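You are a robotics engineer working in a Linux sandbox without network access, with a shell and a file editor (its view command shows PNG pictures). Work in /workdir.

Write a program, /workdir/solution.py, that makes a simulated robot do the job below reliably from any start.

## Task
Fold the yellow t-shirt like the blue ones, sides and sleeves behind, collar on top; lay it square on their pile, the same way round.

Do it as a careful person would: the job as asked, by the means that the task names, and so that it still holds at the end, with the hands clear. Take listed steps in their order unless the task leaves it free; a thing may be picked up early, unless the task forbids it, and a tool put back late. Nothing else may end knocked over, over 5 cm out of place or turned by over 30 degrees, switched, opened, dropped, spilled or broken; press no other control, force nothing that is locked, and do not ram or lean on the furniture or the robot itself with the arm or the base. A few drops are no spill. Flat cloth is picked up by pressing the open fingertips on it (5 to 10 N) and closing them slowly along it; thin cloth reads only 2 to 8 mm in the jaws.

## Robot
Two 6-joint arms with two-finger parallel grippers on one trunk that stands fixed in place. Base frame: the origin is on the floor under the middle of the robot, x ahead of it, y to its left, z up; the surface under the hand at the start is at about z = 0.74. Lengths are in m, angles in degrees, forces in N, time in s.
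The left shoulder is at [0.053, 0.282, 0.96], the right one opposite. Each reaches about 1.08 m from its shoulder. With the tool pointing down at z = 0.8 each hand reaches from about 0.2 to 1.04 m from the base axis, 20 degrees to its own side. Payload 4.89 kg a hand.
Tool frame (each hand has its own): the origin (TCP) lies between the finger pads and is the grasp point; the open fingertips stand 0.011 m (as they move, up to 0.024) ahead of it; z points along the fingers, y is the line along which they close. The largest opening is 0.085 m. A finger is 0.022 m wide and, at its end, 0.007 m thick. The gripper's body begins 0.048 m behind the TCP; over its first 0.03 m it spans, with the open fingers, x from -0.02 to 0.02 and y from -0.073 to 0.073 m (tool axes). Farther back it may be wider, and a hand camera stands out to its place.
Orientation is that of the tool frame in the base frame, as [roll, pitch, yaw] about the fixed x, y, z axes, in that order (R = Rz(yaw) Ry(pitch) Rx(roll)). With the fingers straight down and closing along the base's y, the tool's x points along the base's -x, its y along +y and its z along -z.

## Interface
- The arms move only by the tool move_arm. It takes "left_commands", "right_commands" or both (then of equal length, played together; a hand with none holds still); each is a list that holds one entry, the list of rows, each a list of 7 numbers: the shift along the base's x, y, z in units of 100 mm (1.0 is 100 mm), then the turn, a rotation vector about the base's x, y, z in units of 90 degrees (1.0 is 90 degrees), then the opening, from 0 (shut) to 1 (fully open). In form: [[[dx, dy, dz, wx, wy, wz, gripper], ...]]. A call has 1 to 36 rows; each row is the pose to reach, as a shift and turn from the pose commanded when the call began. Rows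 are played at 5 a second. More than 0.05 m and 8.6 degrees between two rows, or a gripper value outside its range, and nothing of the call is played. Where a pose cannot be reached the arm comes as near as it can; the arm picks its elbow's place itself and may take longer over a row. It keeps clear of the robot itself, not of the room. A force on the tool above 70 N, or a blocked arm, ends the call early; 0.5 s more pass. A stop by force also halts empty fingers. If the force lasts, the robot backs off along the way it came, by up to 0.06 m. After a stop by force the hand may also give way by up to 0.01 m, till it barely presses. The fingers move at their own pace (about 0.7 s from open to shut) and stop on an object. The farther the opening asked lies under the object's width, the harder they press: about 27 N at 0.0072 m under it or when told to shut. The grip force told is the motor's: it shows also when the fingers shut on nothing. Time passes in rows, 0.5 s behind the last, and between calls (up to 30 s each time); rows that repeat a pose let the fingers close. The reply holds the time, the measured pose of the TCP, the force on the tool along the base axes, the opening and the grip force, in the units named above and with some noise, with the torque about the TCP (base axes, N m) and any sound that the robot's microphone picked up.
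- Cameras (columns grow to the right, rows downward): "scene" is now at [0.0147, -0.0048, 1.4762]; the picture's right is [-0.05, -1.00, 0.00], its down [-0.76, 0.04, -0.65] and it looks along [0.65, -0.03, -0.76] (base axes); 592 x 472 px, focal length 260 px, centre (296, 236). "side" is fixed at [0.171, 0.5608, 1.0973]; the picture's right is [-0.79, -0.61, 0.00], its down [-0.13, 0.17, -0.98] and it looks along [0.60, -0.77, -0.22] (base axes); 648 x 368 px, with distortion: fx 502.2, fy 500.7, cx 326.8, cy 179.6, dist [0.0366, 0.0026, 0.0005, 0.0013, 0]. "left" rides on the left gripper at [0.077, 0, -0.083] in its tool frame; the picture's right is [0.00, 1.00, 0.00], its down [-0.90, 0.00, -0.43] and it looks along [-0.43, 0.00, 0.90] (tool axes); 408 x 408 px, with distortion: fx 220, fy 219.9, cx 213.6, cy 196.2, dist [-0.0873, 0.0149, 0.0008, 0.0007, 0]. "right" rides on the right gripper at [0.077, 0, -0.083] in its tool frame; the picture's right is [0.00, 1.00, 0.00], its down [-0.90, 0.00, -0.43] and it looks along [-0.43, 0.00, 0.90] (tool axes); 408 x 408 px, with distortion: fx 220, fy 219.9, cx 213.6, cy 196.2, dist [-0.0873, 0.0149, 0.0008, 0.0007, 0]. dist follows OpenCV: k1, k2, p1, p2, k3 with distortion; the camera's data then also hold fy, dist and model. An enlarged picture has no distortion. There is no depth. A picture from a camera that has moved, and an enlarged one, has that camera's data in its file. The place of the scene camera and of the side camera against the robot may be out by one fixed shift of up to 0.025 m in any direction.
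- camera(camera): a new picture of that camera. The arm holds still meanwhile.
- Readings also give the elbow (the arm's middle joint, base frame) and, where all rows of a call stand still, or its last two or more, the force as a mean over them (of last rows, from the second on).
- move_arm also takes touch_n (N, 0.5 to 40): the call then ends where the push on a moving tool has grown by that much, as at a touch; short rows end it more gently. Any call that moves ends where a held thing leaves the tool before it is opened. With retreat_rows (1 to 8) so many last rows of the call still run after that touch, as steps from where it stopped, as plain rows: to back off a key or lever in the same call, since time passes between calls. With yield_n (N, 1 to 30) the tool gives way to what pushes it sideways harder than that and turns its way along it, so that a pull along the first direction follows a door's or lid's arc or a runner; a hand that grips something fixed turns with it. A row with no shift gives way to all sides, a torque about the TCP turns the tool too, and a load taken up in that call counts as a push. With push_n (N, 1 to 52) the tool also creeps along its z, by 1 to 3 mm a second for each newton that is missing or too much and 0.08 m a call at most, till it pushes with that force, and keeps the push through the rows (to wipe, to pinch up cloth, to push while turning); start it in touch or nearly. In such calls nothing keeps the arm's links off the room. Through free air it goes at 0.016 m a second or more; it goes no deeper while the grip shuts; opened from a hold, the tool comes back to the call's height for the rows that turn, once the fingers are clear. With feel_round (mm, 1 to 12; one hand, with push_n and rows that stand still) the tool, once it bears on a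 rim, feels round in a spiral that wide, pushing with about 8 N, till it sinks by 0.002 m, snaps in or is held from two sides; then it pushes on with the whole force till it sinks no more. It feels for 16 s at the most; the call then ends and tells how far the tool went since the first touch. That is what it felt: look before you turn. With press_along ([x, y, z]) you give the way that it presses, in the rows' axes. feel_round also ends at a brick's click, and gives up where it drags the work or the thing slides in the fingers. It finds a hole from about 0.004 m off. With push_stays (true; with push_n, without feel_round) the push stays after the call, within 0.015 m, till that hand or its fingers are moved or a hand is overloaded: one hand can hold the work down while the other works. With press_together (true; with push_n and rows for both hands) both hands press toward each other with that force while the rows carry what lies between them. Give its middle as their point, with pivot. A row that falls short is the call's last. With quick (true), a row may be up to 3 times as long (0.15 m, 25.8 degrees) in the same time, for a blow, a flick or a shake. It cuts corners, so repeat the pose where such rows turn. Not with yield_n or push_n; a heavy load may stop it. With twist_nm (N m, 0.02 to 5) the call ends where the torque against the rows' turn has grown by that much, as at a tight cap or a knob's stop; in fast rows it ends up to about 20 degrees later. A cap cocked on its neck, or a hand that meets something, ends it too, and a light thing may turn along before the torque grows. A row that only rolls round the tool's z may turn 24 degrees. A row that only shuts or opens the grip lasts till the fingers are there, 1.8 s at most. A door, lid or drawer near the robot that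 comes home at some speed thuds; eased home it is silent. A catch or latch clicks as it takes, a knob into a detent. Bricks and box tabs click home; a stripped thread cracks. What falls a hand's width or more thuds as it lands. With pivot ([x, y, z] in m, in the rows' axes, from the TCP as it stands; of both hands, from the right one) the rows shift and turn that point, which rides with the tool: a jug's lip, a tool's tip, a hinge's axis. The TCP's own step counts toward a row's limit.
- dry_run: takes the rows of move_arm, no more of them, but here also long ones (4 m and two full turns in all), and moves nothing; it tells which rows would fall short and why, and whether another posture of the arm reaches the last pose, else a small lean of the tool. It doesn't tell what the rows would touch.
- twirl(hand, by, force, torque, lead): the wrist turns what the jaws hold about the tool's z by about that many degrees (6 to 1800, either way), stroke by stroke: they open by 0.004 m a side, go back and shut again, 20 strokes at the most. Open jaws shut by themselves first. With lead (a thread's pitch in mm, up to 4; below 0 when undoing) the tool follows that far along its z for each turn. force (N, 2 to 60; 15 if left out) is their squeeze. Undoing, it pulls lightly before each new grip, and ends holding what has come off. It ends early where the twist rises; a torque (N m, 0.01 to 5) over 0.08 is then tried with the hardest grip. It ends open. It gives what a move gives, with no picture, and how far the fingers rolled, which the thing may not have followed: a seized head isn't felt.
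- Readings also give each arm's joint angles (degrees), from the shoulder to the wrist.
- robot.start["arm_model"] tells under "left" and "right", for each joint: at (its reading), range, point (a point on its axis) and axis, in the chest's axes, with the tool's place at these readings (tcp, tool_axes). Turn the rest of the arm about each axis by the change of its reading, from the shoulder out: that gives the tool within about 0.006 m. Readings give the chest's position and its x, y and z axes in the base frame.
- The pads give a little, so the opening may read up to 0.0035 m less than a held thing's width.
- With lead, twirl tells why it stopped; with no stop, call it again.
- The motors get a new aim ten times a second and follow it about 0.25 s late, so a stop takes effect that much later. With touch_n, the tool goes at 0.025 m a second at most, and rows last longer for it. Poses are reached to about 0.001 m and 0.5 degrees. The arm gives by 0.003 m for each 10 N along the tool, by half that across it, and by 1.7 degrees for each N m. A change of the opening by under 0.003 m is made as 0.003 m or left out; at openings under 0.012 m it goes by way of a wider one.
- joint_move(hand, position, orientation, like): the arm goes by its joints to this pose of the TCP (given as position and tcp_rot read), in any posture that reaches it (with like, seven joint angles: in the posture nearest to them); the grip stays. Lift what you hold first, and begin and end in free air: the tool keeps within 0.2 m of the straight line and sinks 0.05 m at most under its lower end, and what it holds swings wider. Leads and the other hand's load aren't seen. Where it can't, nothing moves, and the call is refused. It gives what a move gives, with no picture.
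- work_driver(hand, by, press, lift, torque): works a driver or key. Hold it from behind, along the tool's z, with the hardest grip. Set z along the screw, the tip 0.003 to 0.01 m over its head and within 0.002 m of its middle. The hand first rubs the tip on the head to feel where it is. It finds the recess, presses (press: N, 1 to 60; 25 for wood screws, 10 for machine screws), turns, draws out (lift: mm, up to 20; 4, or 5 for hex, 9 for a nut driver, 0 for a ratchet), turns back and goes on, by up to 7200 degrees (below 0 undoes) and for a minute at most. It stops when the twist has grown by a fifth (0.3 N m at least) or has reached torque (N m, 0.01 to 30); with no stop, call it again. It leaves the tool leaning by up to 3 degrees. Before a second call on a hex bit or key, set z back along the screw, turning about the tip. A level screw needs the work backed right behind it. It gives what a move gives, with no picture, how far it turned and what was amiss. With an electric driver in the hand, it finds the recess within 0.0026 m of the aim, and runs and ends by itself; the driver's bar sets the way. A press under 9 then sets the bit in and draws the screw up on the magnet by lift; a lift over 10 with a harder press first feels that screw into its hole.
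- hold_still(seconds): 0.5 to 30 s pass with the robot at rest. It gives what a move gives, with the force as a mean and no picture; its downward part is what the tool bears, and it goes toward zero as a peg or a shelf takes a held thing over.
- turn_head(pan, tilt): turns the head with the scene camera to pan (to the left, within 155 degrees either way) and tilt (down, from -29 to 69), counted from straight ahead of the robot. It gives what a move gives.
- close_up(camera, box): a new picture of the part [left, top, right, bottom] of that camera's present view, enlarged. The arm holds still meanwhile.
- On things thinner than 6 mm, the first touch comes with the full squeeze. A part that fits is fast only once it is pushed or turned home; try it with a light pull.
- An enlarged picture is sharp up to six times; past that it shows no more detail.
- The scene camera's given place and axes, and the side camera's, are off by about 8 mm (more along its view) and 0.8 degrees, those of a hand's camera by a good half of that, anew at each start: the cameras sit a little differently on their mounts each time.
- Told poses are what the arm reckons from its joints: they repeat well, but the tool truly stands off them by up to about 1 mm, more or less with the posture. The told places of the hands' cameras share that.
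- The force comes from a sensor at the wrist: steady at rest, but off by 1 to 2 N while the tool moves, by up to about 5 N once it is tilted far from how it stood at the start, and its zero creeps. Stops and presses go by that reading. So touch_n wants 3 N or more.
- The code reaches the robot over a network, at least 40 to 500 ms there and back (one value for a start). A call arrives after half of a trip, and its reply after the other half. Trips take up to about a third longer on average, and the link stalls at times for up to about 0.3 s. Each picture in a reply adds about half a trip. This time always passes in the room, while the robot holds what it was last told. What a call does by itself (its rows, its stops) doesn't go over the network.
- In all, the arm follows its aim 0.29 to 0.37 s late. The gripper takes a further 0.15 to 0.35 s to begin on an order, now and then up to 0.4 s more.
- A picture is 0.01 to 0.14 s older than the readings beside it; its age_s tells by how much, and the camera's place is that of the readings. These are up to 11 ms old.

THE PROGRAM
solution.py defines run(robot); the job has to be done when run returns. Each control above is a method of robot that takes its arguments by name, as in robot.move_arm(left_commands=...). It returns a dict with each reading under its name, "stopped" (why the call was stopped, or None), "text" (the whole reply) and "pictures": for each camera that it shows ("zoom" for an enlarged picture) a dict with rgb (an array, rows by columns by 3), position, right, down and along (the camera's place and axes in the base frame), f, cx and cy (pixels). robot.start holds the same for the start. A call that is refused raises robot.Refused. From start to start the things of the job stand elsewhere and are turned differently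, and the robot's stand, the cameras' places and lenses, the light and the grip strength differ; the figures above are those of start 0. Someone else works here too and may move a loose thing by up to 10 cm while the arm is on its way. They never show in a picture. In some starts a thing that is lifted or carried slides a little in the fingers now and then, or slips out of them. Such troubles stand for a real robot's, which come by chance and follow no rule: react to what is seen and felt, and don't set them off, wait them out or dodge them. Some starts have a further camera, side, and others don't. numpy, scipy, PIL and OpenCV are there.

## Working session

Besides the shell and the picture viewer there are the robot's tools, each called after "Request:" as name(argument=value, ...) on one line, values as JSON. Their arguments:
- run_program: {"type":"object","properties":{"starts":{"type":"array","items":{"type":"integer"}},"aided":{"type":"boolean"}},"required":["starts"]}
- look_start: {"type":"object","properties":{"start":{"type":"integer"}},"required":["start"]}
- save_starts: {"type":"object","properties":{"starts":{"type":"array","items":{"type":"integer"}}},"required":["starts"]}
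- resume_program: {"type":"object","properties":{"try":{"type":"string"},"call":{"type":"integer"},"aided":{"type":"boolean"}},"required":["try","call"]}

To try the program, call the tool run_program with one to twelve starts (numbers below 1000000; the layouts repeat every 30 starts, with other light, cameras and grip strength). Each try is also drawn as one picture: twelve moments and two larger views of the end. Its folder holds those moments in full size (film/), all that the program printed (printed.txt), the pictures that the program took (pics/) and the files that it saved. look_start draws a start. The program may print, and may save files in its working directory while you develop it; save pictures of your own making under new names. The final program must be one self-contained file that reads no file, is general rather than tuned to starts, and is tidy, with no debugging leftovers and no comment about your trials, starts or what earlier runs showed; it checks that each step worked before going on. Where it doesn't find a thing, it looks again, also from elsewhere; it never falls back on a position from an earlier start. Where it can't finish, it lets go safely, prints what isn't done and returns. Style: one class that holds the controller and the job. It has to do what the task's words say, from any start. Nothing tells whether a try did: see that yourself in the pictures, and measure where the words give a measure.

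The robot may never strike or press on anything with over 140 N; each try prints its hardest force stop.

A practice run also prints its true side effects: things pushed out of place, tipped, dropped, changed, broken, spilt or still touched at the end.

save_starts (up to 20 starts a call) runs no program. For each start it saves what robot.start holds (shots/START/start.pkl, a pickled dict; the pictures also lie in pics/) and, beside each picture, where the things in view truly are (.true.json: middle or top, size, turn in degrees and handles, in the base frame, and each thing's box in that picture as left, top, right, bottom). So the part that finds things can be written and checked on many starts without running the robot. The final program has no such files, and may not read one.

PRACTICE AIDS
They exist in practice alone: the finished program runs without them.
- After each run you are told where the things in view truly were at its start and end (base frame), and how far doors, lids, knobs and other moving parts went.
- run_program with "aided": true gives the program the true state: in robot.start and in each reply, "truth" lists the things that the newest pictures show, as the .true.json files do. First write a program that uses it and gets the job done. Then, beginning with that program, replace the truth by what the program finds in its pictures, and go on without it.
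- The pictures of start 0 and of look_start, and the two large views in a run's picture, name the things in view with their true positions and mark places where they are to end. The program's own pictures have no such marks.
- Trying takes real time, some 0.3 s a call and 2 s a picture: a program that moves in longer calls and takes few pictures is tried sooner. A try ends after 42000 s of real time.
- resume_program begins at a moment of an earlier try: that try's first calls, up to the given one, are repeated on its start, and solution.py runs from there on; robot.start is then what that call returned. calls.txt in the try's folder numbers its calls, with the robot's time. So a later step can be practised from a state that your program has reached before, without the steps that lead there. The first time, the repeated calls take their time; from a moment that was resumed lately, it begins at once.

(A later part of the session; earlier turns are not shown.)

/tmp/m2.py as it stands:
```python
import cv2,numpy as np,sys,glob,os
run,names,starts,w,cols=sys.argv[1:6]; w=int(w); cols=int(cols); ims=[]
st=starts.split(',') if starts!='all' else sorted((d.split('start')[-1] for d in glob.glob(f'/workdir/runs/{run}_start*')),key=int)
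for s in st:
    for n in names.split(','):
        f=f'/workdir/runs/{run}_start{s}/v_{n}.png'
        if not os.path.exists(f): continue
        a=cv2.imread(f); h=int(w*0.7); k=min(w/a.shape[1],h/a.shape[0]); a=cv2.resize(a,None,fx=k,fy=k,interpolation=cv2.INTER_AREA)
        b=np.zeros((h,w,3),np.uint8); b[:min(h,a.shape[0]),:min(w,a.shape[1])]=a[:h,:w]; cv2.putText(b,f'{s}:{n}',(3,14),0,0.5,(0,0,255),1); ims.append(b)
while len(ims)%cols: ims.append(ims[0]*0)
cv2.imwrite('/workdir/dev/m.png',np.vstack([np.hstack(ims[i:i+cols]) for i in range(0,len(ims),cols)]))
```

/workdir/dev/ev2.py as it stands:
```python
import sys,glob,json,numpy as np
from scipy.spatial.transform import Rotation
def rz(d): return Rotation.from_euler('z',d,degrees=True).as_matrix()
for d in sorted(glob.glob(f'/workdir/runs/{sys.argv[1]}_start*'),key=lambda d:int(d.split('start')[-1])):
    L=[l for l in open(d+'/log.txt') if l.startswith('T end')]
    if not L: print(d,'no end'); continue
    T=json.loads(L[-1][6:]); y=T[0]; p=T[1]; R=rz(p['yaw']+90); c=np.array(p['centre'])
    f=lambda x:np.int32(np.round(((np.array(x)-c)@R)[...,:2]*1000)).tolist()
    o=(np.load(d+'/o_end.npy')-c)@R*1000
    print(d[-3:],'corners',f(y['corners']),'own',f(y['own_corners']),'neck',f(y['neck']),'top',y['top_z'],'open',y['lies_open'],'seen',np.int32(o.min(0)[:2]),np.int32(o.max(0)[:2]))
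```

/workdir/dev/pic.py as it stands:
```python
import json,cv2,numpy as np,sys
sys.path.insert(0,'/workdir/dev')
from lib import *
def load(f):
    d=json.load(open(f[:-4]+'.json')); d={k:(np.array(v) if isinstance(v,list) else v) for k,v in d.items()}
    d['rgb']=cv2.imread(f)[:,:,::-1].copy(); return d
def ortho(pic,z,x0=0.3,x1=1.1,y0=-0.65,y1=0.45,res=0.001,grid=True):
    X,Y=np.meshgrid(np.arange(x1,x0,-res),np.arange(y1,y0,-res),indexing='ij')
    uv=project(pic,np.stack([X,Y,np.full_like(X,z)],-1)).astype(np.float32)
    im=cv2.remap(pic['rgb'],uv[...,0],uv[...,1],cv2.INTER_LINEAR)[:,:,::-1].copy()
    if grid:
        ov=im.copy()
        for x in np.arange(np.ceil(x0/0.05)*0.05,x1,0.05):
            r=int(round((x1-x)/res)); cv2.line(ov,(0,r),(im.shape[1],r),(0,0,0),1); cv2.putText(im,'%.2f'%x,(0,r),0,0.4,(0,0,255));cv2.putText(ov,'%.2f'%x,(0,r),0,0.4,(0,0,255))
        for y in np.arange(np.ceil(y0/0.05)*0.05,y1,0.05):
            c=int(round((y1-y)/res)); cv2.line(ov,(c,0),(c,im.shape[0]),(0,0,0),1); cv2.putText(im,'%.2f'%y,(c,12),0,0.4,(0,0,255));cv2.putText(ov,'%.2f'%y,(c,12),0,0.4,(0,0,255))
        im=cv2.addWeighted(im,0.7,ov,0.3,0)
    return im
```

Request:
run_program(starts=[1230,4021,23342,45038,66702,93044,151545,299956,370402,600054,810055,990056], aided=true)

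```text
start 1230: the program ran to its end; ended at 235 s after 119 calls; force stops 0; side effects: none; picture: runs/016_start1230/film.png
truly, at the start (base frame, m): yellow t-shirt middle [0.69, -0.027, 0.742], its own corners (two of the hem, then the upper outer ends) [[0.462, -0.197, 0.742], [0.456, 0.135, 0.742], [0.8, 0.227, 0.743], [0.809, -0.277, 0.743]], the middle of its top edge [0.893, -0.023, 0.742], 100% lying open; folded blue t-shirt middle [0.623, -0.402, 0.771], turned -90.0 degrees; folded blue t-shirt middle [0.633, -0.399, 0.75], turned -93.0 degrees
truly, at the end (base frame, m): yellow t-shirt middle [0.625, -0.4, 0.794], its own corners (two of the hem, then the upper outer ends) [[0.708, -0.36, 0.787], [0.712, -0.448, 0.786], [0.675, -0.351, 0.794], [0.683, -0.441, 0.802]], the middle of its top edge [0.742, -0.404, 0.774], 28% lying open; folded blue t-shirt middle [0.623, -0.402, 0.771], turned -90.0 degrees; folded blue t-shirt middle [0.633, -0.399, 0.75], turned -93.0 degrees
The yellow shirt lies folded on the pile.

start 4021: the program ran to its end; ended at 223 s after 119 calls; force stops 0; side effects: none; picture: runs/016_start4021/film.png
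truly, at the start (base frame, m): yellow t-shirt middle [0.648, -0.063, 0.742], its own corners (two of the hem, then the upper outer ends) [[0.411, -0.222, 0.742], [0.423, 0.111, 0.742], [0.772, 0.185, 0.743], [0.754, -0.319, 0.743]], the middle of its top edge [0.851, -0.07, 0.742], 100% lying open; folded blue t-shirt middle [0.599, -0.445, 0.771], turned -83.0 degrees; folded blue t-shirt middle [0.61, -0.435, 0.75], turned -86.0 degrees
truly, at the end (base frame, m): yellow t-shirt middle [0.589, -0.446, 0.793], its own corners (two of the hem, then the upper outer ends) [[0.673, -0.407, 0.786], [0.679, -0.475, 0.786], [0.636, -0.396, 0.791], [0.642, -0.495, 0.796]], the middle of its top edge [0.709, -0.433, 0.783], 29% lying open; folded blue t-shirt middle [0.598, -0.445, 0.771], turned -83.0 degrees; folded blue t-shirt middle [0.61, -0.435, 0.75], turned -86.0 degrees
The yellow shirt lies folded on the pile.

start 23342: the program ran to its end; ended at 185 s after 125 calls; force stops 0; side effects: none; picture: runs/016_start23342/film.png
truly, at the start (base frame, m): yellow t-shirt middle [0.656, -0.053, 0.742], its own corners (two of the hem, then the upper outer ends) [[0.43, -0.227, 0.742], [0.419, 0.106, 0.742], [0.762, 0.203, 0.743], [0.779, -0.301, 0.743]], the middle of its top edge [0.859, -0.046, 0.742], 100% lying open; folded blue t-shirt middle [0.518, -0.435, 0.771], turned -90.0 degrees; door lever middle [0.972, 0.461, 1.021], turned to -0.0 degrees (shut 0.0, open 40.0); folded blue t-shirt middle [0.528, -0.432, 0.75], turned -92.0 degrees
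truly, at the end (base frame, m): yellow t-shirt middle [0.512, -0.432, 0.794], its own corners (two of the hem, then the upper outer ends) [[0.595, -0.383, 0.786], [0.594, -0.482, 0.786], [0.564, -0.382, 0.791], [0.561, -0.434, 0.79]], the middle of its top edge [0.633, -0.432, 0.782], 29% lying open; folded blue t-shirt middle [0.518, -0.435, 0.771], turned -89.0 degrees; folded blue t-shirt middle [0.528, -0.432, 0.75], turned -92.0 degrees
truly, parts that move: door lever turns from 0 (shut) to 40 (open) degrees: -0 at the start, -0 to -0 on the way, -0 at the end
The yellow shirt lies folded on the pile.

start 45038: the program ran to its end; ended at 213 s after 126 calls; force stops 0; side effects: none; picture: runs/016_start45038/film.png
truly, at the start (base frame, m): yellow t-shirt middle [0.655, -0.044, 0.742], its own corners (two of the hem, then the upper outer ends) [[0.426, -0.214, 0.742], [0.421, 0.119, 0.742], [0.766, 0.21, 0.743], [0.774, -0.294, 0.743]], the middle of its top edge [0.858, -0.04, 0.742], 100% lying open; folded blue t-shirt middle [0.579, -0.456, 0.771], turned -87.0 degrees; folded blue t-shirt middle [0.59, -0.45, 0.75], turned -90.0 degrees; door lever middle [0.972, 0.462, 1.021], turned to -0.0 degrees (shut 0.0, open 40.0)
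truly, at the end (base frame, m): yellow t-shirt middle [0.576, -0.452, 0.793], its own corners (two of the hem, then the upper outer ends) [[0.665, -0.409, 0.786], [0.668, -0.505, 0.786], [0.619, -0.402, 0.791], [0.626, -0.501, 0.796]], the middle of its top edge [0.695, -0.437, 0.783], 28% lying open; folded blue t-shirt middle [0.579, -0.456, 0.771], turned -87.0 degrees; folded blue t-shirt middle [0.59, -0.45, 0.75], turned -90.0 degrees
truly, parts that move: door lever turns from 0 (shut) to 40 (open) degrees: -0 at the start, -0 to -0 on the way, -0 at the end
The yellow shirt lies folded on the pile.

start 66702: the program ran to its end; ended at 191 s after 128 calls; force stops 0; side effects: none; picture: runs/016_start66702/film.png
truly, at the start (base frame, m): yellow t-shirt middle [0.643, -0.012, 0.742], its own corners (two of the hem, then the upper outer ends) [[0.409, -0.175, 0.742], [0.415, 0.158, 0.742], [0.762, 0.238, 0.743], [0.753, -0.266, 0.743]], the middle of its top edge [0.846, -0.016, 0.742], 100% lying open; folded blue t-shirt middle [0.628, -0.397, 0.771], turned -95.0 degrees; folded blue t-shirt middle [0.638, -0.399, 0.75], turned -98.0 degrees
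truly, at the end (base frame, m): yellow t-shirt middle [0.625, -0.395, 0.794], its own corners (two of the hem, then the upper outer ends) [[0.718, -0.351, 0.786], [0.705, -0.456, 0.786], [0.675, -0.348, 0.791], [0.665, -0.45, 0.8]], the middle of its top edge [0.744, -0.41, 0.783], 29% lying open; folded blue t-shirt middle [0.628, -0.397, 0.771], turned -95.0 degrees; folded blue t-shirt middle [0.638, -0.399, 0.75], turned -98.0 degrees
The yellow shirt lies folded on the pile.

start 93044: the program ran to its end; ended at 175 s after 113 calls; force stops 0; side effects: none; picture: runs/016_start93044/film.png
truly, at the start (base frame, m): yellow t-shirt middle [0.652, -0.005, 0.742], its own corners (two of the hem, then the upper outer ends) [[0.416, -0.165, 0.742], [0.425, 0.168, 0.742], [0.774, 0.244, 0.743], [0.76, -0.26, 0.743]], the middle of its top edge [0.855, -0.01, 0.742], 100% lying open; folded blue t-shirt middle [0.563, -0.36, 0.771], turned -89.0 degrees; folded blue t-shirt middle [0.573, -0.356, 0.75], turned -91.0 degrees
truly, at the end (base frame, m): yellow t-shirt middle [0.562, -0.363, 0.794], its own corners (two of the hem, then the upper outer ends) [[0.647, -0.34, 0.792], [0.652, -0.417, 0.786], [0.61, -0.314, 0.791], [0.603, -0.412, 0.8]], the middle of its top edge [0.68, -0.363, 0.78], 28% lying open; folded blue t-shirt middle [0.563, -0.36, 0.771], turned -88.0 degrees; folded blue t-shirt middle [0.573, -0.355, 0.75], turned -91.0 degrees
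The yellow shirt lies folded on the pile.

start 151545: the program ran to its end; ended at 85 s after 56 calls; force stops 0; side effects: none; picture: runs/016_start151545/film.png
truly, at the start (base frame, m): yellow t-shirt middle [0.649, -0.009, 0.742], its own corners (two of the hem, then the upper outer ends) [[0.421, -0.181, 0.742], [0.414, 0.152, 0.742], [0.758, 0.246, 0.743], [0.77, -0.259, 0.743]], the middle of its top edge [0.852, -0.004, 0.742], 100% lying open; folded blue t-shirt middle [0.611, -0.4, 0.771], turned -92.0 degrees; folded blue t-shirt middle [0.621, -0.399, 0.75], turned -94.0 degrees; door lever middle [1.022, 0.511, 1.021], turned to -0.0 degrees (shut 0.0, open 40.0)
truly, at the end (base frame, m): yellow t-shirt middle [0.648, -0.003, 0.744], its own corners (two of the hem, then the upper outer ends) [[0.427, -0.155, 0.746], [0.412, 0.144, 0.742], [0.757, 0.241, 0.743], [0.753, -0.153, 0.753]], the middle of its top edge [0.85, -0.01, 0.742], 91% lying open; folded blue t-shirt middle [0.611, -0.4, 0.771], turned -92.0 degrees; folded blue t-shirt middle [0.621, -0.399, 0.75], turned -94.0 degrees
truly, parts that move: door lever turns from 0 (shut) to 40 (open) degrees: -0 at the start, -0 to -0 on the way, -0 at the end
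Not done: the right side of the shirt did not fold

start 299956: the program ran to its end; ended at 95 s after 59 calls; force stops 0; side effects: none; picture: runs/016_start299956/film.png
truly, at the start (base frame, m): yellow t-shirt middle [0.692, -0.009, 0.742], its own corners (two of the hem, then the upper outer ends) [[0.459, -0.173, 0.742], [0.463, 0.16, 0.742], [0.81, 0.242, 0.743], [0.804, -0.263, 0.743]], the middle of its top edge [0.895, -0.012, 0.742], 100% lying open; folded blue t-shirt middle [0.545, -0.353, 0.771], turned -94.0 degrees; folded blue t-shirt middle [0.555, -0.353, 0.75], turned -97.0 degrees
truly, at the end (base frame, m): yellow t-shirt middle [0.69, 0.01, 0.747], its own corners (two of the hem, then the upper outer ends) [[0.466, -0.035, 0.755], [0.469, 0.14, 0.752], [0.812, 0.129, 0.742], [0.786, -0.009, 0.772]], the middle of its top edge [0.891, -0.011, 0.742], 63% lying open; folded blue t-shirt middle [0.545, -0.353, 0.771], turned -94.0 degrees; folded blue t-shirt middle [0.555, -0.353, 0.75], turned -97.0 degrees
truly, parts that move: door lever turns from 0 (shut) to 40 (open) degrees: -0 at the start, -0 to -0 on the way, -0 at the end
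Not done: the left side of the shirt did not fold

start 370402: the program ran to its end; ended at 216 s after 112 calls; force stops 0; side effects: none; picture: runs/016_start370402/film.png
truly, at the start (base frame, m): yellow t-shirt middle [0.64, -0.037, 0.742], its own corners (two of the hem, then the upper outer ends) [[0.407, -0.201, 0.742], [0.41, 0.132, 0.742], [0.757, 0.214, 0.743], [0.752, -0.291, 0.743]], the middle of its top edge [0.843, -0.039, 0.742], 100% lying open; folded blue t-shirt middle [0.543, -0.438, 0.771], turned -88.0 degrees; folded blue t-shirt middle [0.553, -0.433, 0.75], turned -91.0 degrees
truly, at the end (base frame, m): yellow t-shirt middle [0.555, -0.439, 0.794], its own corners (two of the hem, then the upper outer ends) [[0.642, -0.409, 0.789], [0.645, -0.476, 0.787], [0.602, -0.398, 0.791], [0.604, -0.479, 0.795]], the middle of its top edge [0.665, -0.439, 0.769], 27% lying open; folded blue t-shirt middle [0.542, -0.438, 0.771], turned -88.0 degrees; folded blue t-shirt middle [0.553, -0.433, 0.75], turned -91.0 degrees
The yellow shirt lies folded on the pile.

start 600054: the program ran to its end; ended at 127 s after 81 calls; force stops 0; side effects: none; picture: runs/016_start600054/film.png
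truly, at the start (base frame, m): yellow t-shirt middle [0.662, -0.064, 0.742], its own corners (two of the hem, then the upper outer ends) [[0.418, -0.213, 0.742], [0.444, 0.119, 0.742], [0.796, 0.178, 0.743], [0.757, -0.325, 0.743]], the middle of its top edge [0.864, -0.08, 0.742], 100% lying open; folded blue t-shirt middle [0.543, -0.452, 0.771], turned -95.0 degrees; folded blue t-shirt middle [0.553, -0.454, 0.75], turned -98.0 degrees; door lever middle [0.972, 0.461, 1.021], turned to -0.0 degrees (shut 0.0, open 40.0)
truly, at the end (base frame, m): yellow t-shirt middle [0.551, -0.066, 0.752], its own corners (two of the hem, then the upper outer ends) [[0.466, -0.095, 0.784], [0.533, -0.08, 0.76], [0.612, -0.063, 0.782], [0.642, -0.033, 0.751]], the middle of its top edge [0.717, -0.079, 0.742], 37% lying open; folded blue t-shirt middle [0.543, -0.452, 0.771], turned -95.0 degrees; folded blue t-shirt middle [0.553, -0.454, 0.75], turned -98.0 degrees
truly, parts that move: door lever turns from 0 (shut) to 40 (open) degrees: -0 at the start, -0 to -0 on the way, -0 at the end
Not done: the shirt did not fold in half

start 810055: the program ran to its end; ended at 220 s after 135 calls; force stops 0; side effects: none; picture: runs/016_start810055/film.png
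truly, at the start (base frame, m): yellow t-shirt middle [0.648, -0.06, 0.742], its own corners (two of the hem, then the upper outer ends) [[0.402, -0.204, 0.742], [0.433, 0.128, 0.742], [0.786, 0.181, 0.743], [0.738, -0.322, 0.743]], the middle of its top edge [0.85, -0.079, 0.742], 100% lying open; folded blue t-shirt middle [0.604, -0.447, 0.771], turned -91.0 degrees; folded blue t-shirt middle [0.614, -0.445, 0.75], turned -94.0 degrees
truly, at the end (base frame, m): yellow t-shirt middle [0.575, -0.426, 0.8], its own corners (two of the hem, then the upper outer ends) [[0.657, -0.454, 0.792], [0.588, -0.521, 0.797], [0.722, -0.478, 0.786], [0.621, -0.423, 0.809]], the middle of its top edge [0.677, -0.408, 0.792], 26% lying open; folded blue t-shirt middle [0.604, -0.447, 0.771], turned -91.0 degrees; folded blue t-shirt middle [0.614, -0.445, 0.75], turned -94.0 degrees
truly, parts that move: door lever turns from 0 (shut) to 40 (open) degrees: -0 at the start, -0 to -0 on the way, -0 at the end
Not done: the shirt lies on the pile, but 0.044 m off its edges or size

start 990056: the program ran to its end; ended at 210 s after 136 calls; force stops 0; side effects: none; picture: runs/016_start990056/film.png
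truly, at the start (base frame, m): yellow t-shirt middle [0.663, 0.005, 0.742], its own corners (two of the hem, then the upper outer ends) [[0.434, -0.165, 0.742], [0.429, 0.168, 0.742], [0.774, 0.259, 0.743], [0.782, -0.245, 0.743]], the middle of its top edge [0.866, 0.008, 0.742], 100% lying open; folded blue t-shirt middle [0.543, -0.388, 0.771], turned -87.0 degrees; folded blue t-shirt middle [0.554, -0.382, 0.75], turned -90.0 degrees
truly, at the end (base frame, m): yellow t-shirt middle [0.518, -0.369, 0.793], its own corners (two of the hem, then the upper outer ends) [[0.637, -0.29, 0.757], [0.59, -0.444, 0.786], [0.559, -0.316, 0.787], [0.622, -0.281, 0.789]], the middle of its top edge [0.61, -0.382, 0.784], 27% lying open; folded blue t-shirt middle [0.543, -0.388, 0.771], turned -87.0 degrees; folded blue t-shirt middle [0.554, -0.382, 0.75], turned -90.0 degrees
Not done: the shirt lies on the pile, but 0.037 m off its edges or size
```

```bash
cd /workdir; python dev/ev2.py 016; grep -a -E "FAULT|followed|moved.*True|^carry" runs/016_start*/log.txt | cut -c11-120; python dev/crop.py 016 end 1230,4021,23342,45038,66702,93044,370402,810055,990056 380 5; cp dev/m.png dev/m1.png; python /tmp/m2.py 016 slip,back1,back2,back3,back4,track2,track4,packet2s,packet4s 151545,299956,600054,810055,990056 450 4; cp dev/m.png dev/m2.png
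```

```text
230 corners [[-98, -80], [112, -93], [110, 99], [-100, 82]] own [[85, 42], [89, -46], [52, 51], [60, -39]] neck [119, -2] top 0.816 open 0.28 seen [-108  -95] [124 104]
021 corners [[-103, 84], [-113, -75], [99, -102], [106, 91]] own [[79, 29], [77, -40], [44, 44], [38, -55]] neck [112, -2] top 0.812 open 0.29 seen [-118 -101] [119  99]
342 corners [[-103, 82], [-104, -74], [108, -91], [103, 102]] own [[78, 51], [75, -48], [47, 52], [43, 0]] neck [115, 1] top 0.814 open 0.29 seen [-115  -97] [123 103]
038 corners [[-102, 86], [-99, -82], [111, -88], [105, 104]] own [[88, 42], [86, -54], [43, 52], [45, -47]] neck [117, 13] top 0.811 open 0.28 seen [-109  -91] [126 108]
702 corners [[-104, -78], [106, -95], [106, 97], [-105, 84]] own [[86, 54], [82, -52], [43, 53], [41, -50]] neck [117, -3] top 0.815 open 0.29 seen [-114  -99] [125  98]
044 corners [[-103, -77], [98, -105], [114, 84], [-96, 84]] own [[85, 17], [87, -60], [49, 44], [38, -53]] neck [117, -7] top 0.815 open 0.28 seen [-109 -103] [123  92]
/workdir/runs/016_start151545 no end
/workdir/runs/016_start299956 no end
402 corners [[-77, 83], [-88, -76], [112, -105], [122, 93]] own [[101, 25], [102, -42], [61, 38], [61, -43]] neck [123, -5] top 0.816 open 0.27 seen [ -94 -104] [126  94]
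/workdir/runs/016_start600054 no end
055 corners [[-136, 44], [-117, -60], [119, -35], [78, 119]] own [[53, -6], [-15, -74], [119, -29], [17, 24]] neck [72, 40] top 0.841 open 0.26 seen [-142  -96] [118 121]
056 corners [[-142, -43], [61, -87], [103, 104], [-97, 87]] own [[99, 93], [44, -58], [20, 71], [84, 103]] neck [67, 2] top 0.825 open 0.27 seen [-149  -94] [ 91 121]
tart1230/log.txt:FAULT stale
tart1230/log.txt:moved yellow True
tart1230/log.txt:carry True
tart1230/log.txt:carry True
tart1230/log.txt:carry True
tart1230/log.txt:carry True
tart151545/log.txt:FAULT slip
tart151545/log.txt:carry False
tart23342/log.txt:carry True
tart23342/log.txt:carry True
tart23342/log.txt:FAULT stale
tart23342/log.txt:moved yellow True
tart23342/log.txt:carry True
tart23342/log.txt:carry True
tart299956/log.txt:carry True
tart299956/log.txt:FAULT slip
tart299956/log.txt:carry False
tart370402/log.txt:carry True
tart370402/log.txt:carry True
tart370402/log.txt:carry True
tart370402/log.txt:FAULT stale
tart370402/log.txt:carry True
tart370402/log.txt:moved blue True
tart370402/log.txt:followed c [0.551, -0.436] yaw 1.4 L 0.220 W 0.180 span 0.183
tart4021/log.txt:carry True
tart4021/log.txt:FAULT stale
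tart4021/log.txt:moved yellow True
tart4021/log.txt:carry True
tart4021/log.txt:carry True
tart4021/log.txt:carry True
tart45038/log.txt:carry True
tart45038/log.txt:carry True
tart45038/log.txt:carry True
tart45038/log.txt:FAULT stale
tart45038/log.txt:moved yellow True
tart45038/log.txt:carry True
tart600054/log.txt:carry True
tart600054/log.txt:carry True
tart600054/log.txt:FAULT slip
tart600054/log.txt:carry False
tart66702/log.txt:carry True
tart66702/log.txt:carry True
tart66702/log.txt:carry True
tart66702/log.txt:FAULT stale
tart66702/log.txt:moved yellow True
tart66702/log.txt:carry True
tart810055/log.txt:carry True
tart810055/log.txt:carry True
tart810055/log.txt:carry True
tart810055/log.txt:FAULT slip
tart810055/log.txt:carry False
tart810055/log.txt:carry True
tart93044/log.txt:carry True
tart93044/log.txt:carry True
tart93044/log.txt:carry True
tart93044/log.txt:FAULT stale
tart93044/log.txt:carry True
tart93044/log.txt:moved blue True
tart93044/log.txt:followed c [0.565, -0.361] yaw 0.1 L 0.221 W 0.179 span 0.184
tart990056/log.txt:carry True
tart990056/log.txt:carry True
tart990056/log.txt:carry True
tart990056/log.txt:FAULT slip
tart990056/log.txt:carry False
tart990056/log.txt:carry True
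```

View /workdir/dev/m1.png

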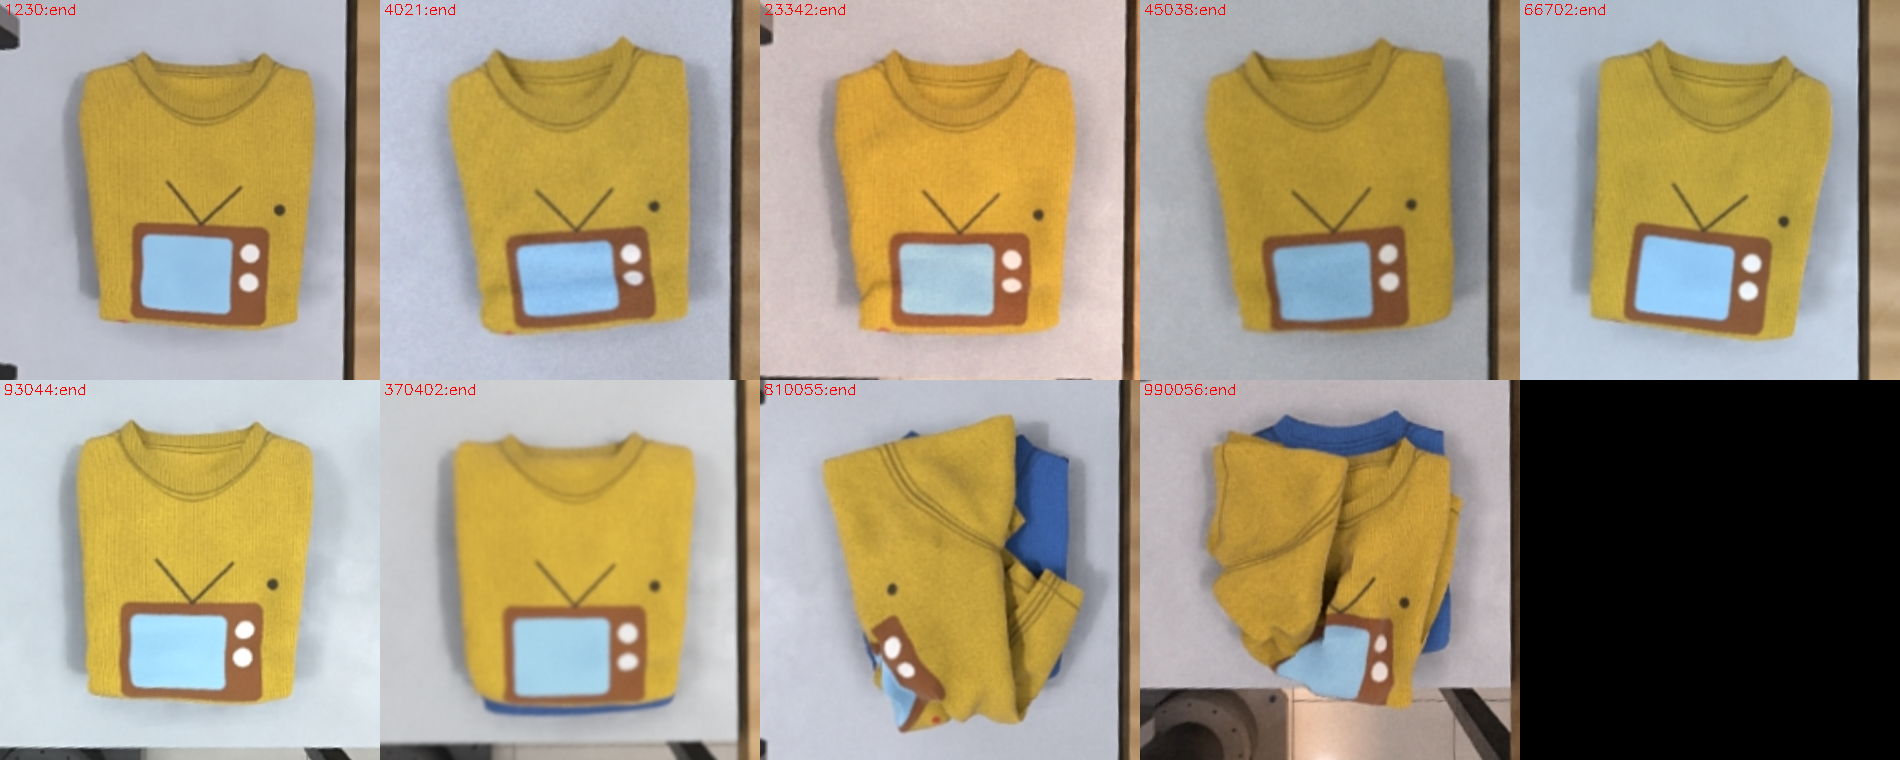

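View /workdir/dev/m2.png

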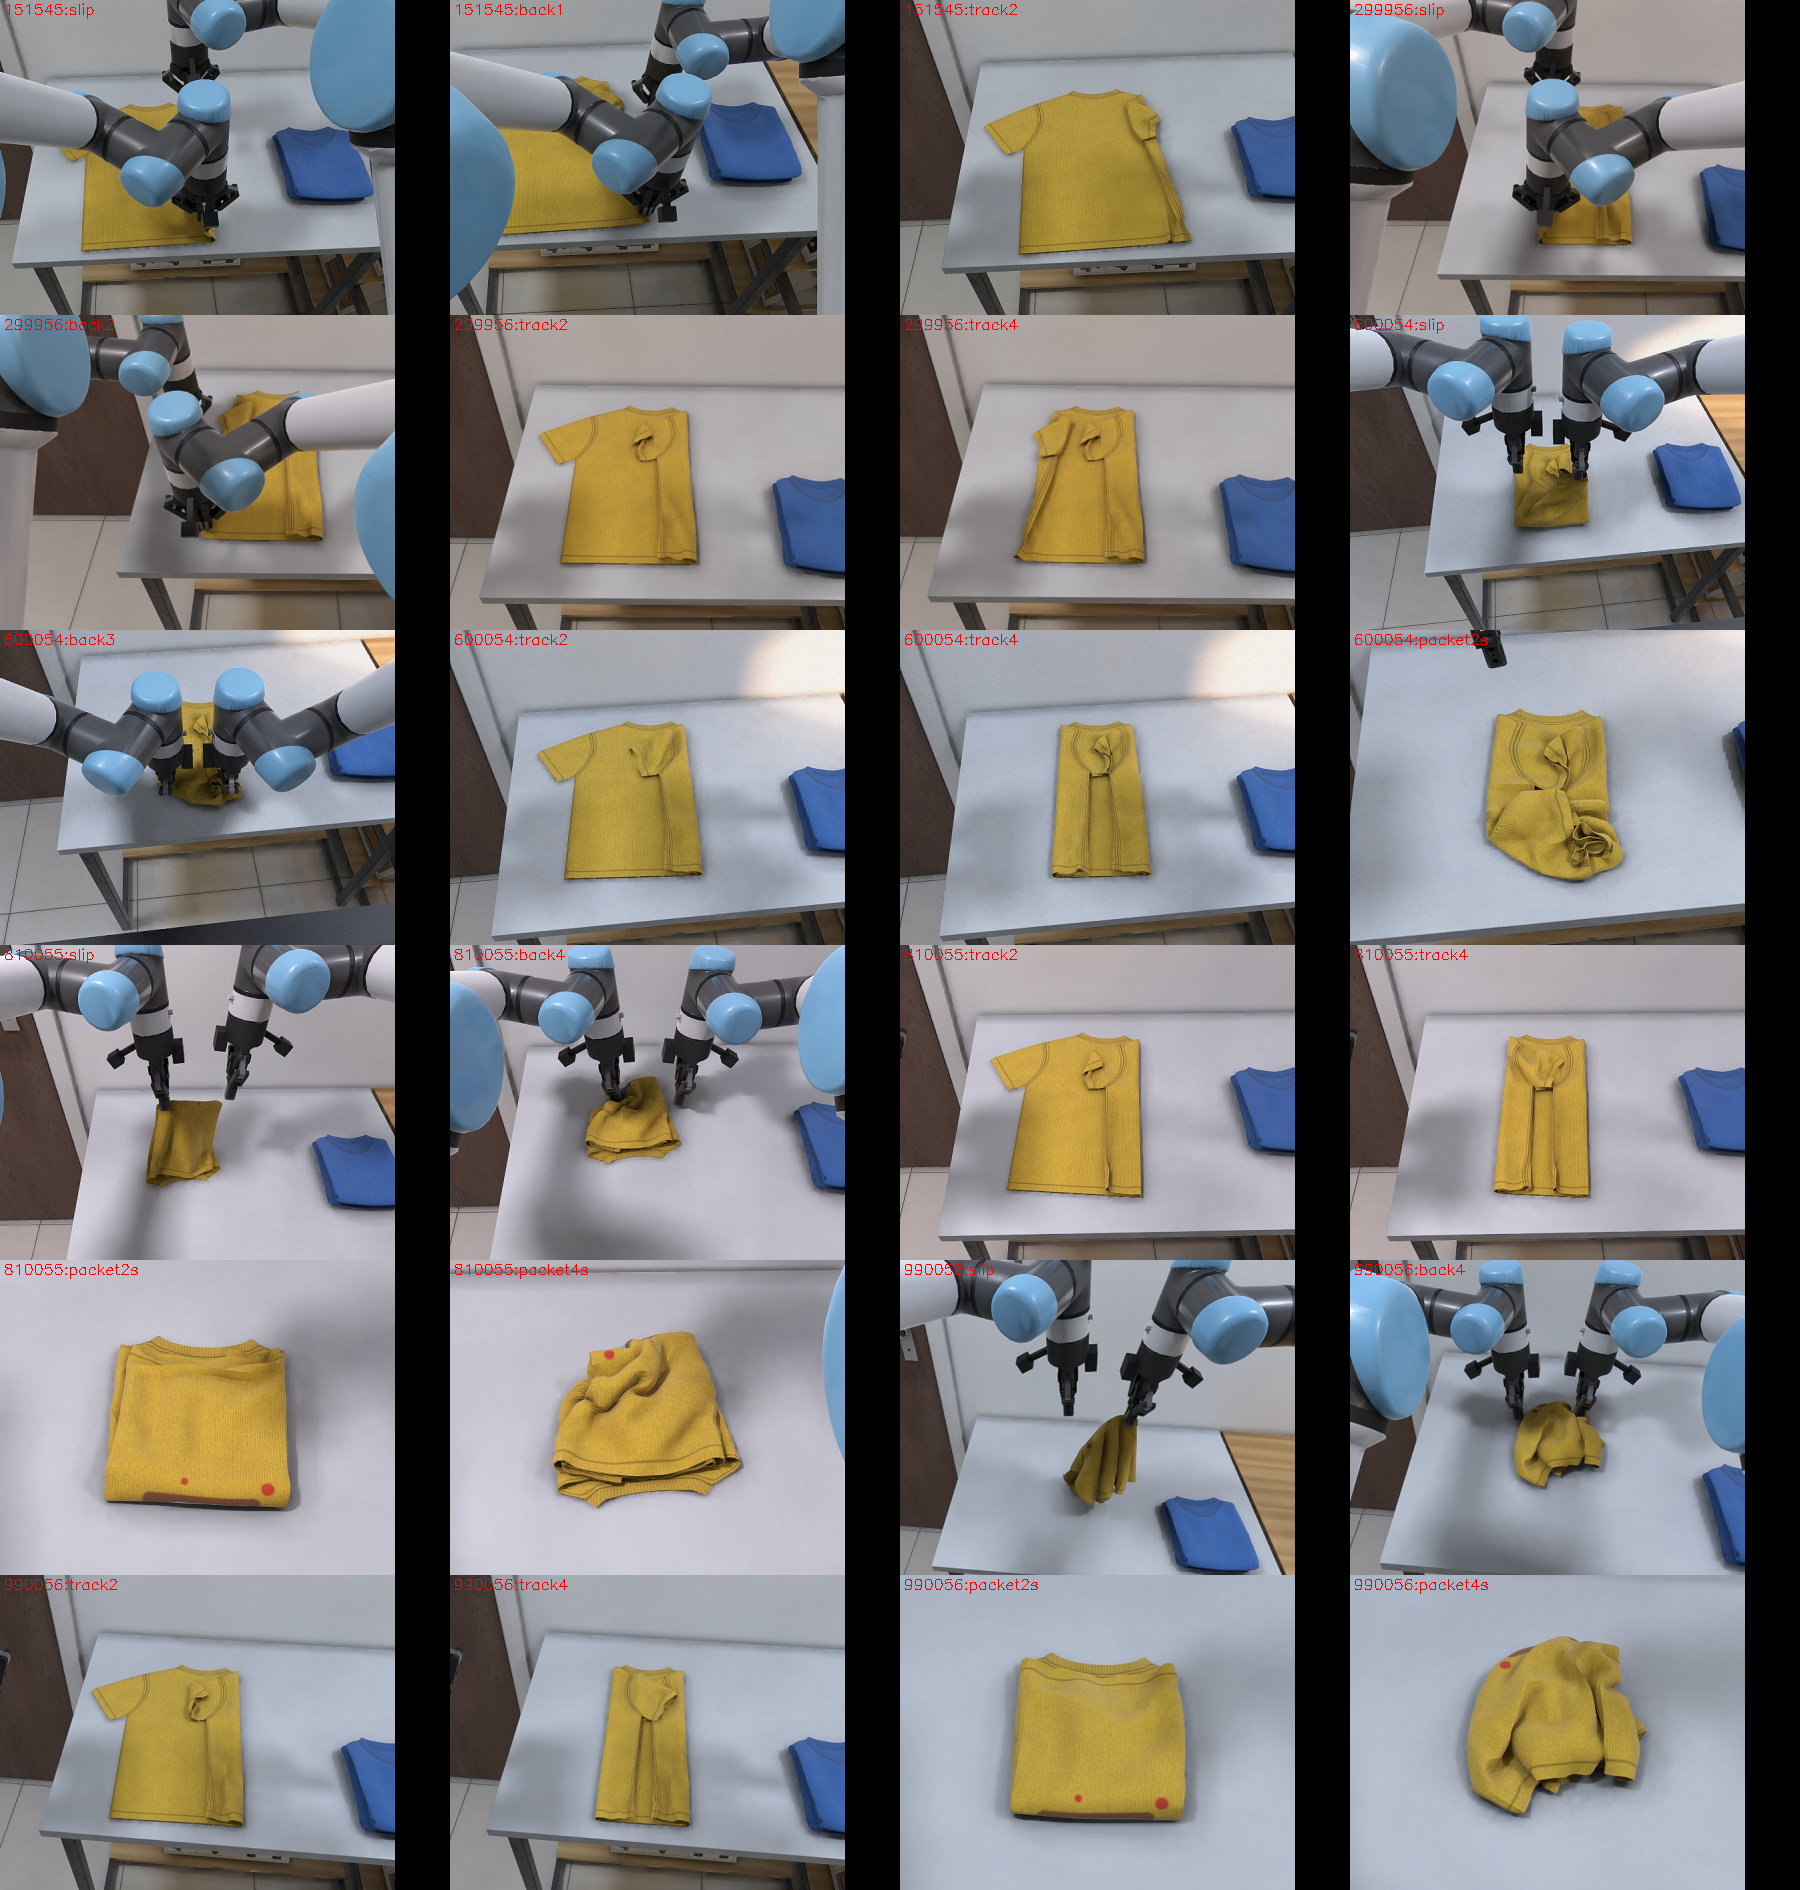

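```bash
cd /workdir; for s in 810055 990056 600054 370402; do echo == $s; grep -a -E "^(packet|pile|end|followed)[0-9]* c|^way" runs/016_start$s/log.txt; done; tail -12 runs/016_start370402/log.txt | cut -c1-200; grep -a -h -E "^end c" runs/01[456]_start*/log.txt | awk '{print $8,$10,$12}' | sort | awk '{printf "%s/%s/%s ",$1,$2,$3}'; echo; grep -a -h -E "^pile3 c" runs/01[456]_start*/log.txt | awk '{print $8}' | sort | uniq -c; python /tmp/m2.py 016 followed,laids,ends 370402,93044 600 3
```

```text
== 810055
pile1 c [0.605, -0.445] yaw -0.9 L 0.223 W 0.180 span 0.182
pile2 c [0.604, -0.445] yaw -0.9 L 0.222 W 0.179 span 0.184
way [0.0, 0.0]
way [0.0, 0.0]
packet1 c [0.634, -0.053] yaw -4.6 L 0.443 W 0.178 span 0.183
way [0.14]
packet2 c [0.605, -0.047] yaw -4.0 L 0.231 W 0.185 span 0.187
pile3 c [0.603, -0.444] yaw -0.9 L 0.221 W 0.179 span 0.183
packet3 c [0.649, -0.045] yaw 179.1 L 0.231 W 0.183 span 0.186
way [70, 5, 40]
packet4 c [0.694, -0.018] yaw 161.4 L 0.247 W 0.148 span 0.198
pile4 c [0.603, -0.444] yaw -1.1 L 0.221 W 0.179 span 0.183
way [70, 10, 40]
end c [0.59, -0.438] yaw 24.9 L 0.265 W 0.148 span 0.187
== 990056
pile1 c [0.541, -0.386] yaw 2.8 L 0.222 W 0.180 span 0.184
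pile2 c [0.54, -0.386] yaw 2.7 L 0.220 W 0.180 span 0.183
way [0.0, 0.0]
way [0.0, 0.0]
packet1 c [0.646, 0.005] yaw 0.3 L 0.444 W 0.170 span 0.174
way [0.12]
packet2 c [0.637, 0.005] yaw 2.5 L 0.233 W 0.178 span 0.181
pile3 c [0.54, -0.386] yaw 2.5 L 0.221 W 0.180 span 0.184
packet3 c [0.68, 0.012] yaw -179.6 L 0.234 W 0.176 span 0.179
way [40, 0, 40]
packet4 c [0.691, -0.005] yaw 168.0 L 0.239 W 0.156 span 0.181
pile4 c [0.54, -0.386] yaw 2.7 L 0.220 W 0.180 span 0.184
way [40, 0, 33]
end c [0.517, -0.382] yaw 17.4 L 0.257 W 0.170 span 0.219
== 600054
pile1 c [0.541, -0.451] yaw -4.9 L 0.223 W 0.181 span 0.185
pile2 c [0.541, -0.451] yaw -5.0 L 0.222 W 0.180 span 0.184
way [0.0, 0.0]
way [0.0, 8.0]
packet1 c [0.647, -0.068] yaw -4.4 L 0.441 W 0.179 span 0.184
way [0.16]
packet2 c [0.562, -0.062] yaw -3.9 L 0.334 W 0.177 span 0.189
== 370402
pile1 c [0.542, -0.436] yaw 2.1 L 0.222 W 0.181 span 0.185
pile2 c [0.541, -0.437] yaw 1.8 L 0.220 W 0.180 span 0.183
way [0.0, 0.0]
way [0.0, 0.0]
packet1 c [0.625, -0.035] yaw -0.2 L 0.445 W 0.175 span 0.180
way [0.11]
packet2 c [0.628, -0.039] yaw -0.6 L 0.226 W 0.178 span 0.182
pile3 c [0.542, -0.436] yaw 1.9 L 0.220 W 0.180 span 0.183
packet3 c [0.675, -0.037] yaw 172.6 L 0.228 W 0.177 span 0.183
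way [70, 10, 40]
followed c [0.551, -0.436] yaw 1.4 L 0.220 W 0.180 span 0.183
end c [0.558, -0.442] yaw 1.4 L 0.219 W 0.177 span 0.198
play 3 {'push_n': 7} True t=175.2 wall=2447 l:[0.787, 0.012, 0.741] F6.3 w0.0559 r:[0.776, -0.113, 0.741] F6.8 w0.0555 
moved yellow False
play 9 {'push_n': 7} True t=179.5 wall=2664 l:[0.764, 0.016, 0.748] F7.3 w0.0067 r:[0.752, -0.11, 0.749] F8.6 w0.0067 
play 32 {} True t=187.0 wall=2982 l:[0.721, -0.413, 1.0] F0.6 w0.0048 r:[0.707, -0.539, 1.004] F-0.3 w0.0048 
carry True
moved blue True
followed c [0.551, -0.436] yaw 1.4 L 0.220 W 0.180 span 0.183
play 6 {} True t=191.8 wall=3168 l:[0.671, -0.365, 0.983] F0.6 w0.0048 r:[0.674, -0.491, 0.988] F-0.7 w0.0048 
play 16 {} True t=196.0 wall=3337 l:[0.466, -0.375, 0.796] F4.8 w0.0052 r:[0.464, -0.501, 0.794] F1.4 w0.0048 
end c [0.558, -0.442] yaw 1.4 L 0.219 W 0.177 span 0.198
T end [{"name": "yellow t-shirt", "centre": [0.555, -0.439, 0.794], "corners": [[0.462, -0.358, 0.799], [0.457, -0.517, 0.801], [0.658, -0.539, 0.783], [0.661, -0.341, 0.781]], "top_z": 0.816, "own_co
done t=215.9 wall=3547 l:[0.52, 0.359, 0.94] F-0.2 w0.034 r:[0.52, -0.36, 0.94] F-0.4 w0.0851 
0.219/0.177/0.198 0.229/0.185/0.195 0.230/0.181/0.195 0.230/0.190/0.200 0.231/0.187/0.201 0.231/0.195/0.205 0.232/0.181/0.196 0.233/0.185/0.196 0.233/0.188/0.201 0.233/0.193/0.205 0.234/0.195/0.207 0.235/0.185/0.190 0.235/0.185/0.203 0.235/0.189/0.199 0.235/0.199/0.207 0.236/0.188/0.200 0.236/0.188/0.201 0.236/0.192/0.206 0.236/0.196/0.209 0.236/0.199/0.210 0.237/0.188/0.199 0.237/0.189/0.200 0.237/0.190/0.200 0.238/0.182/0.192 0.238/0.187/0.199 0.238/0.194/0.207 0.239/0.185/0.192 0.239/0.189/0.202 0.239/0.194/0.202 0.240/0.194/0.203 0.241/0.203/0.221 0.257/0.170/0.219 0.265/0.148/0.187 
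      8 0.220
     10 0.221
     13 0.222
      2 0.223
```

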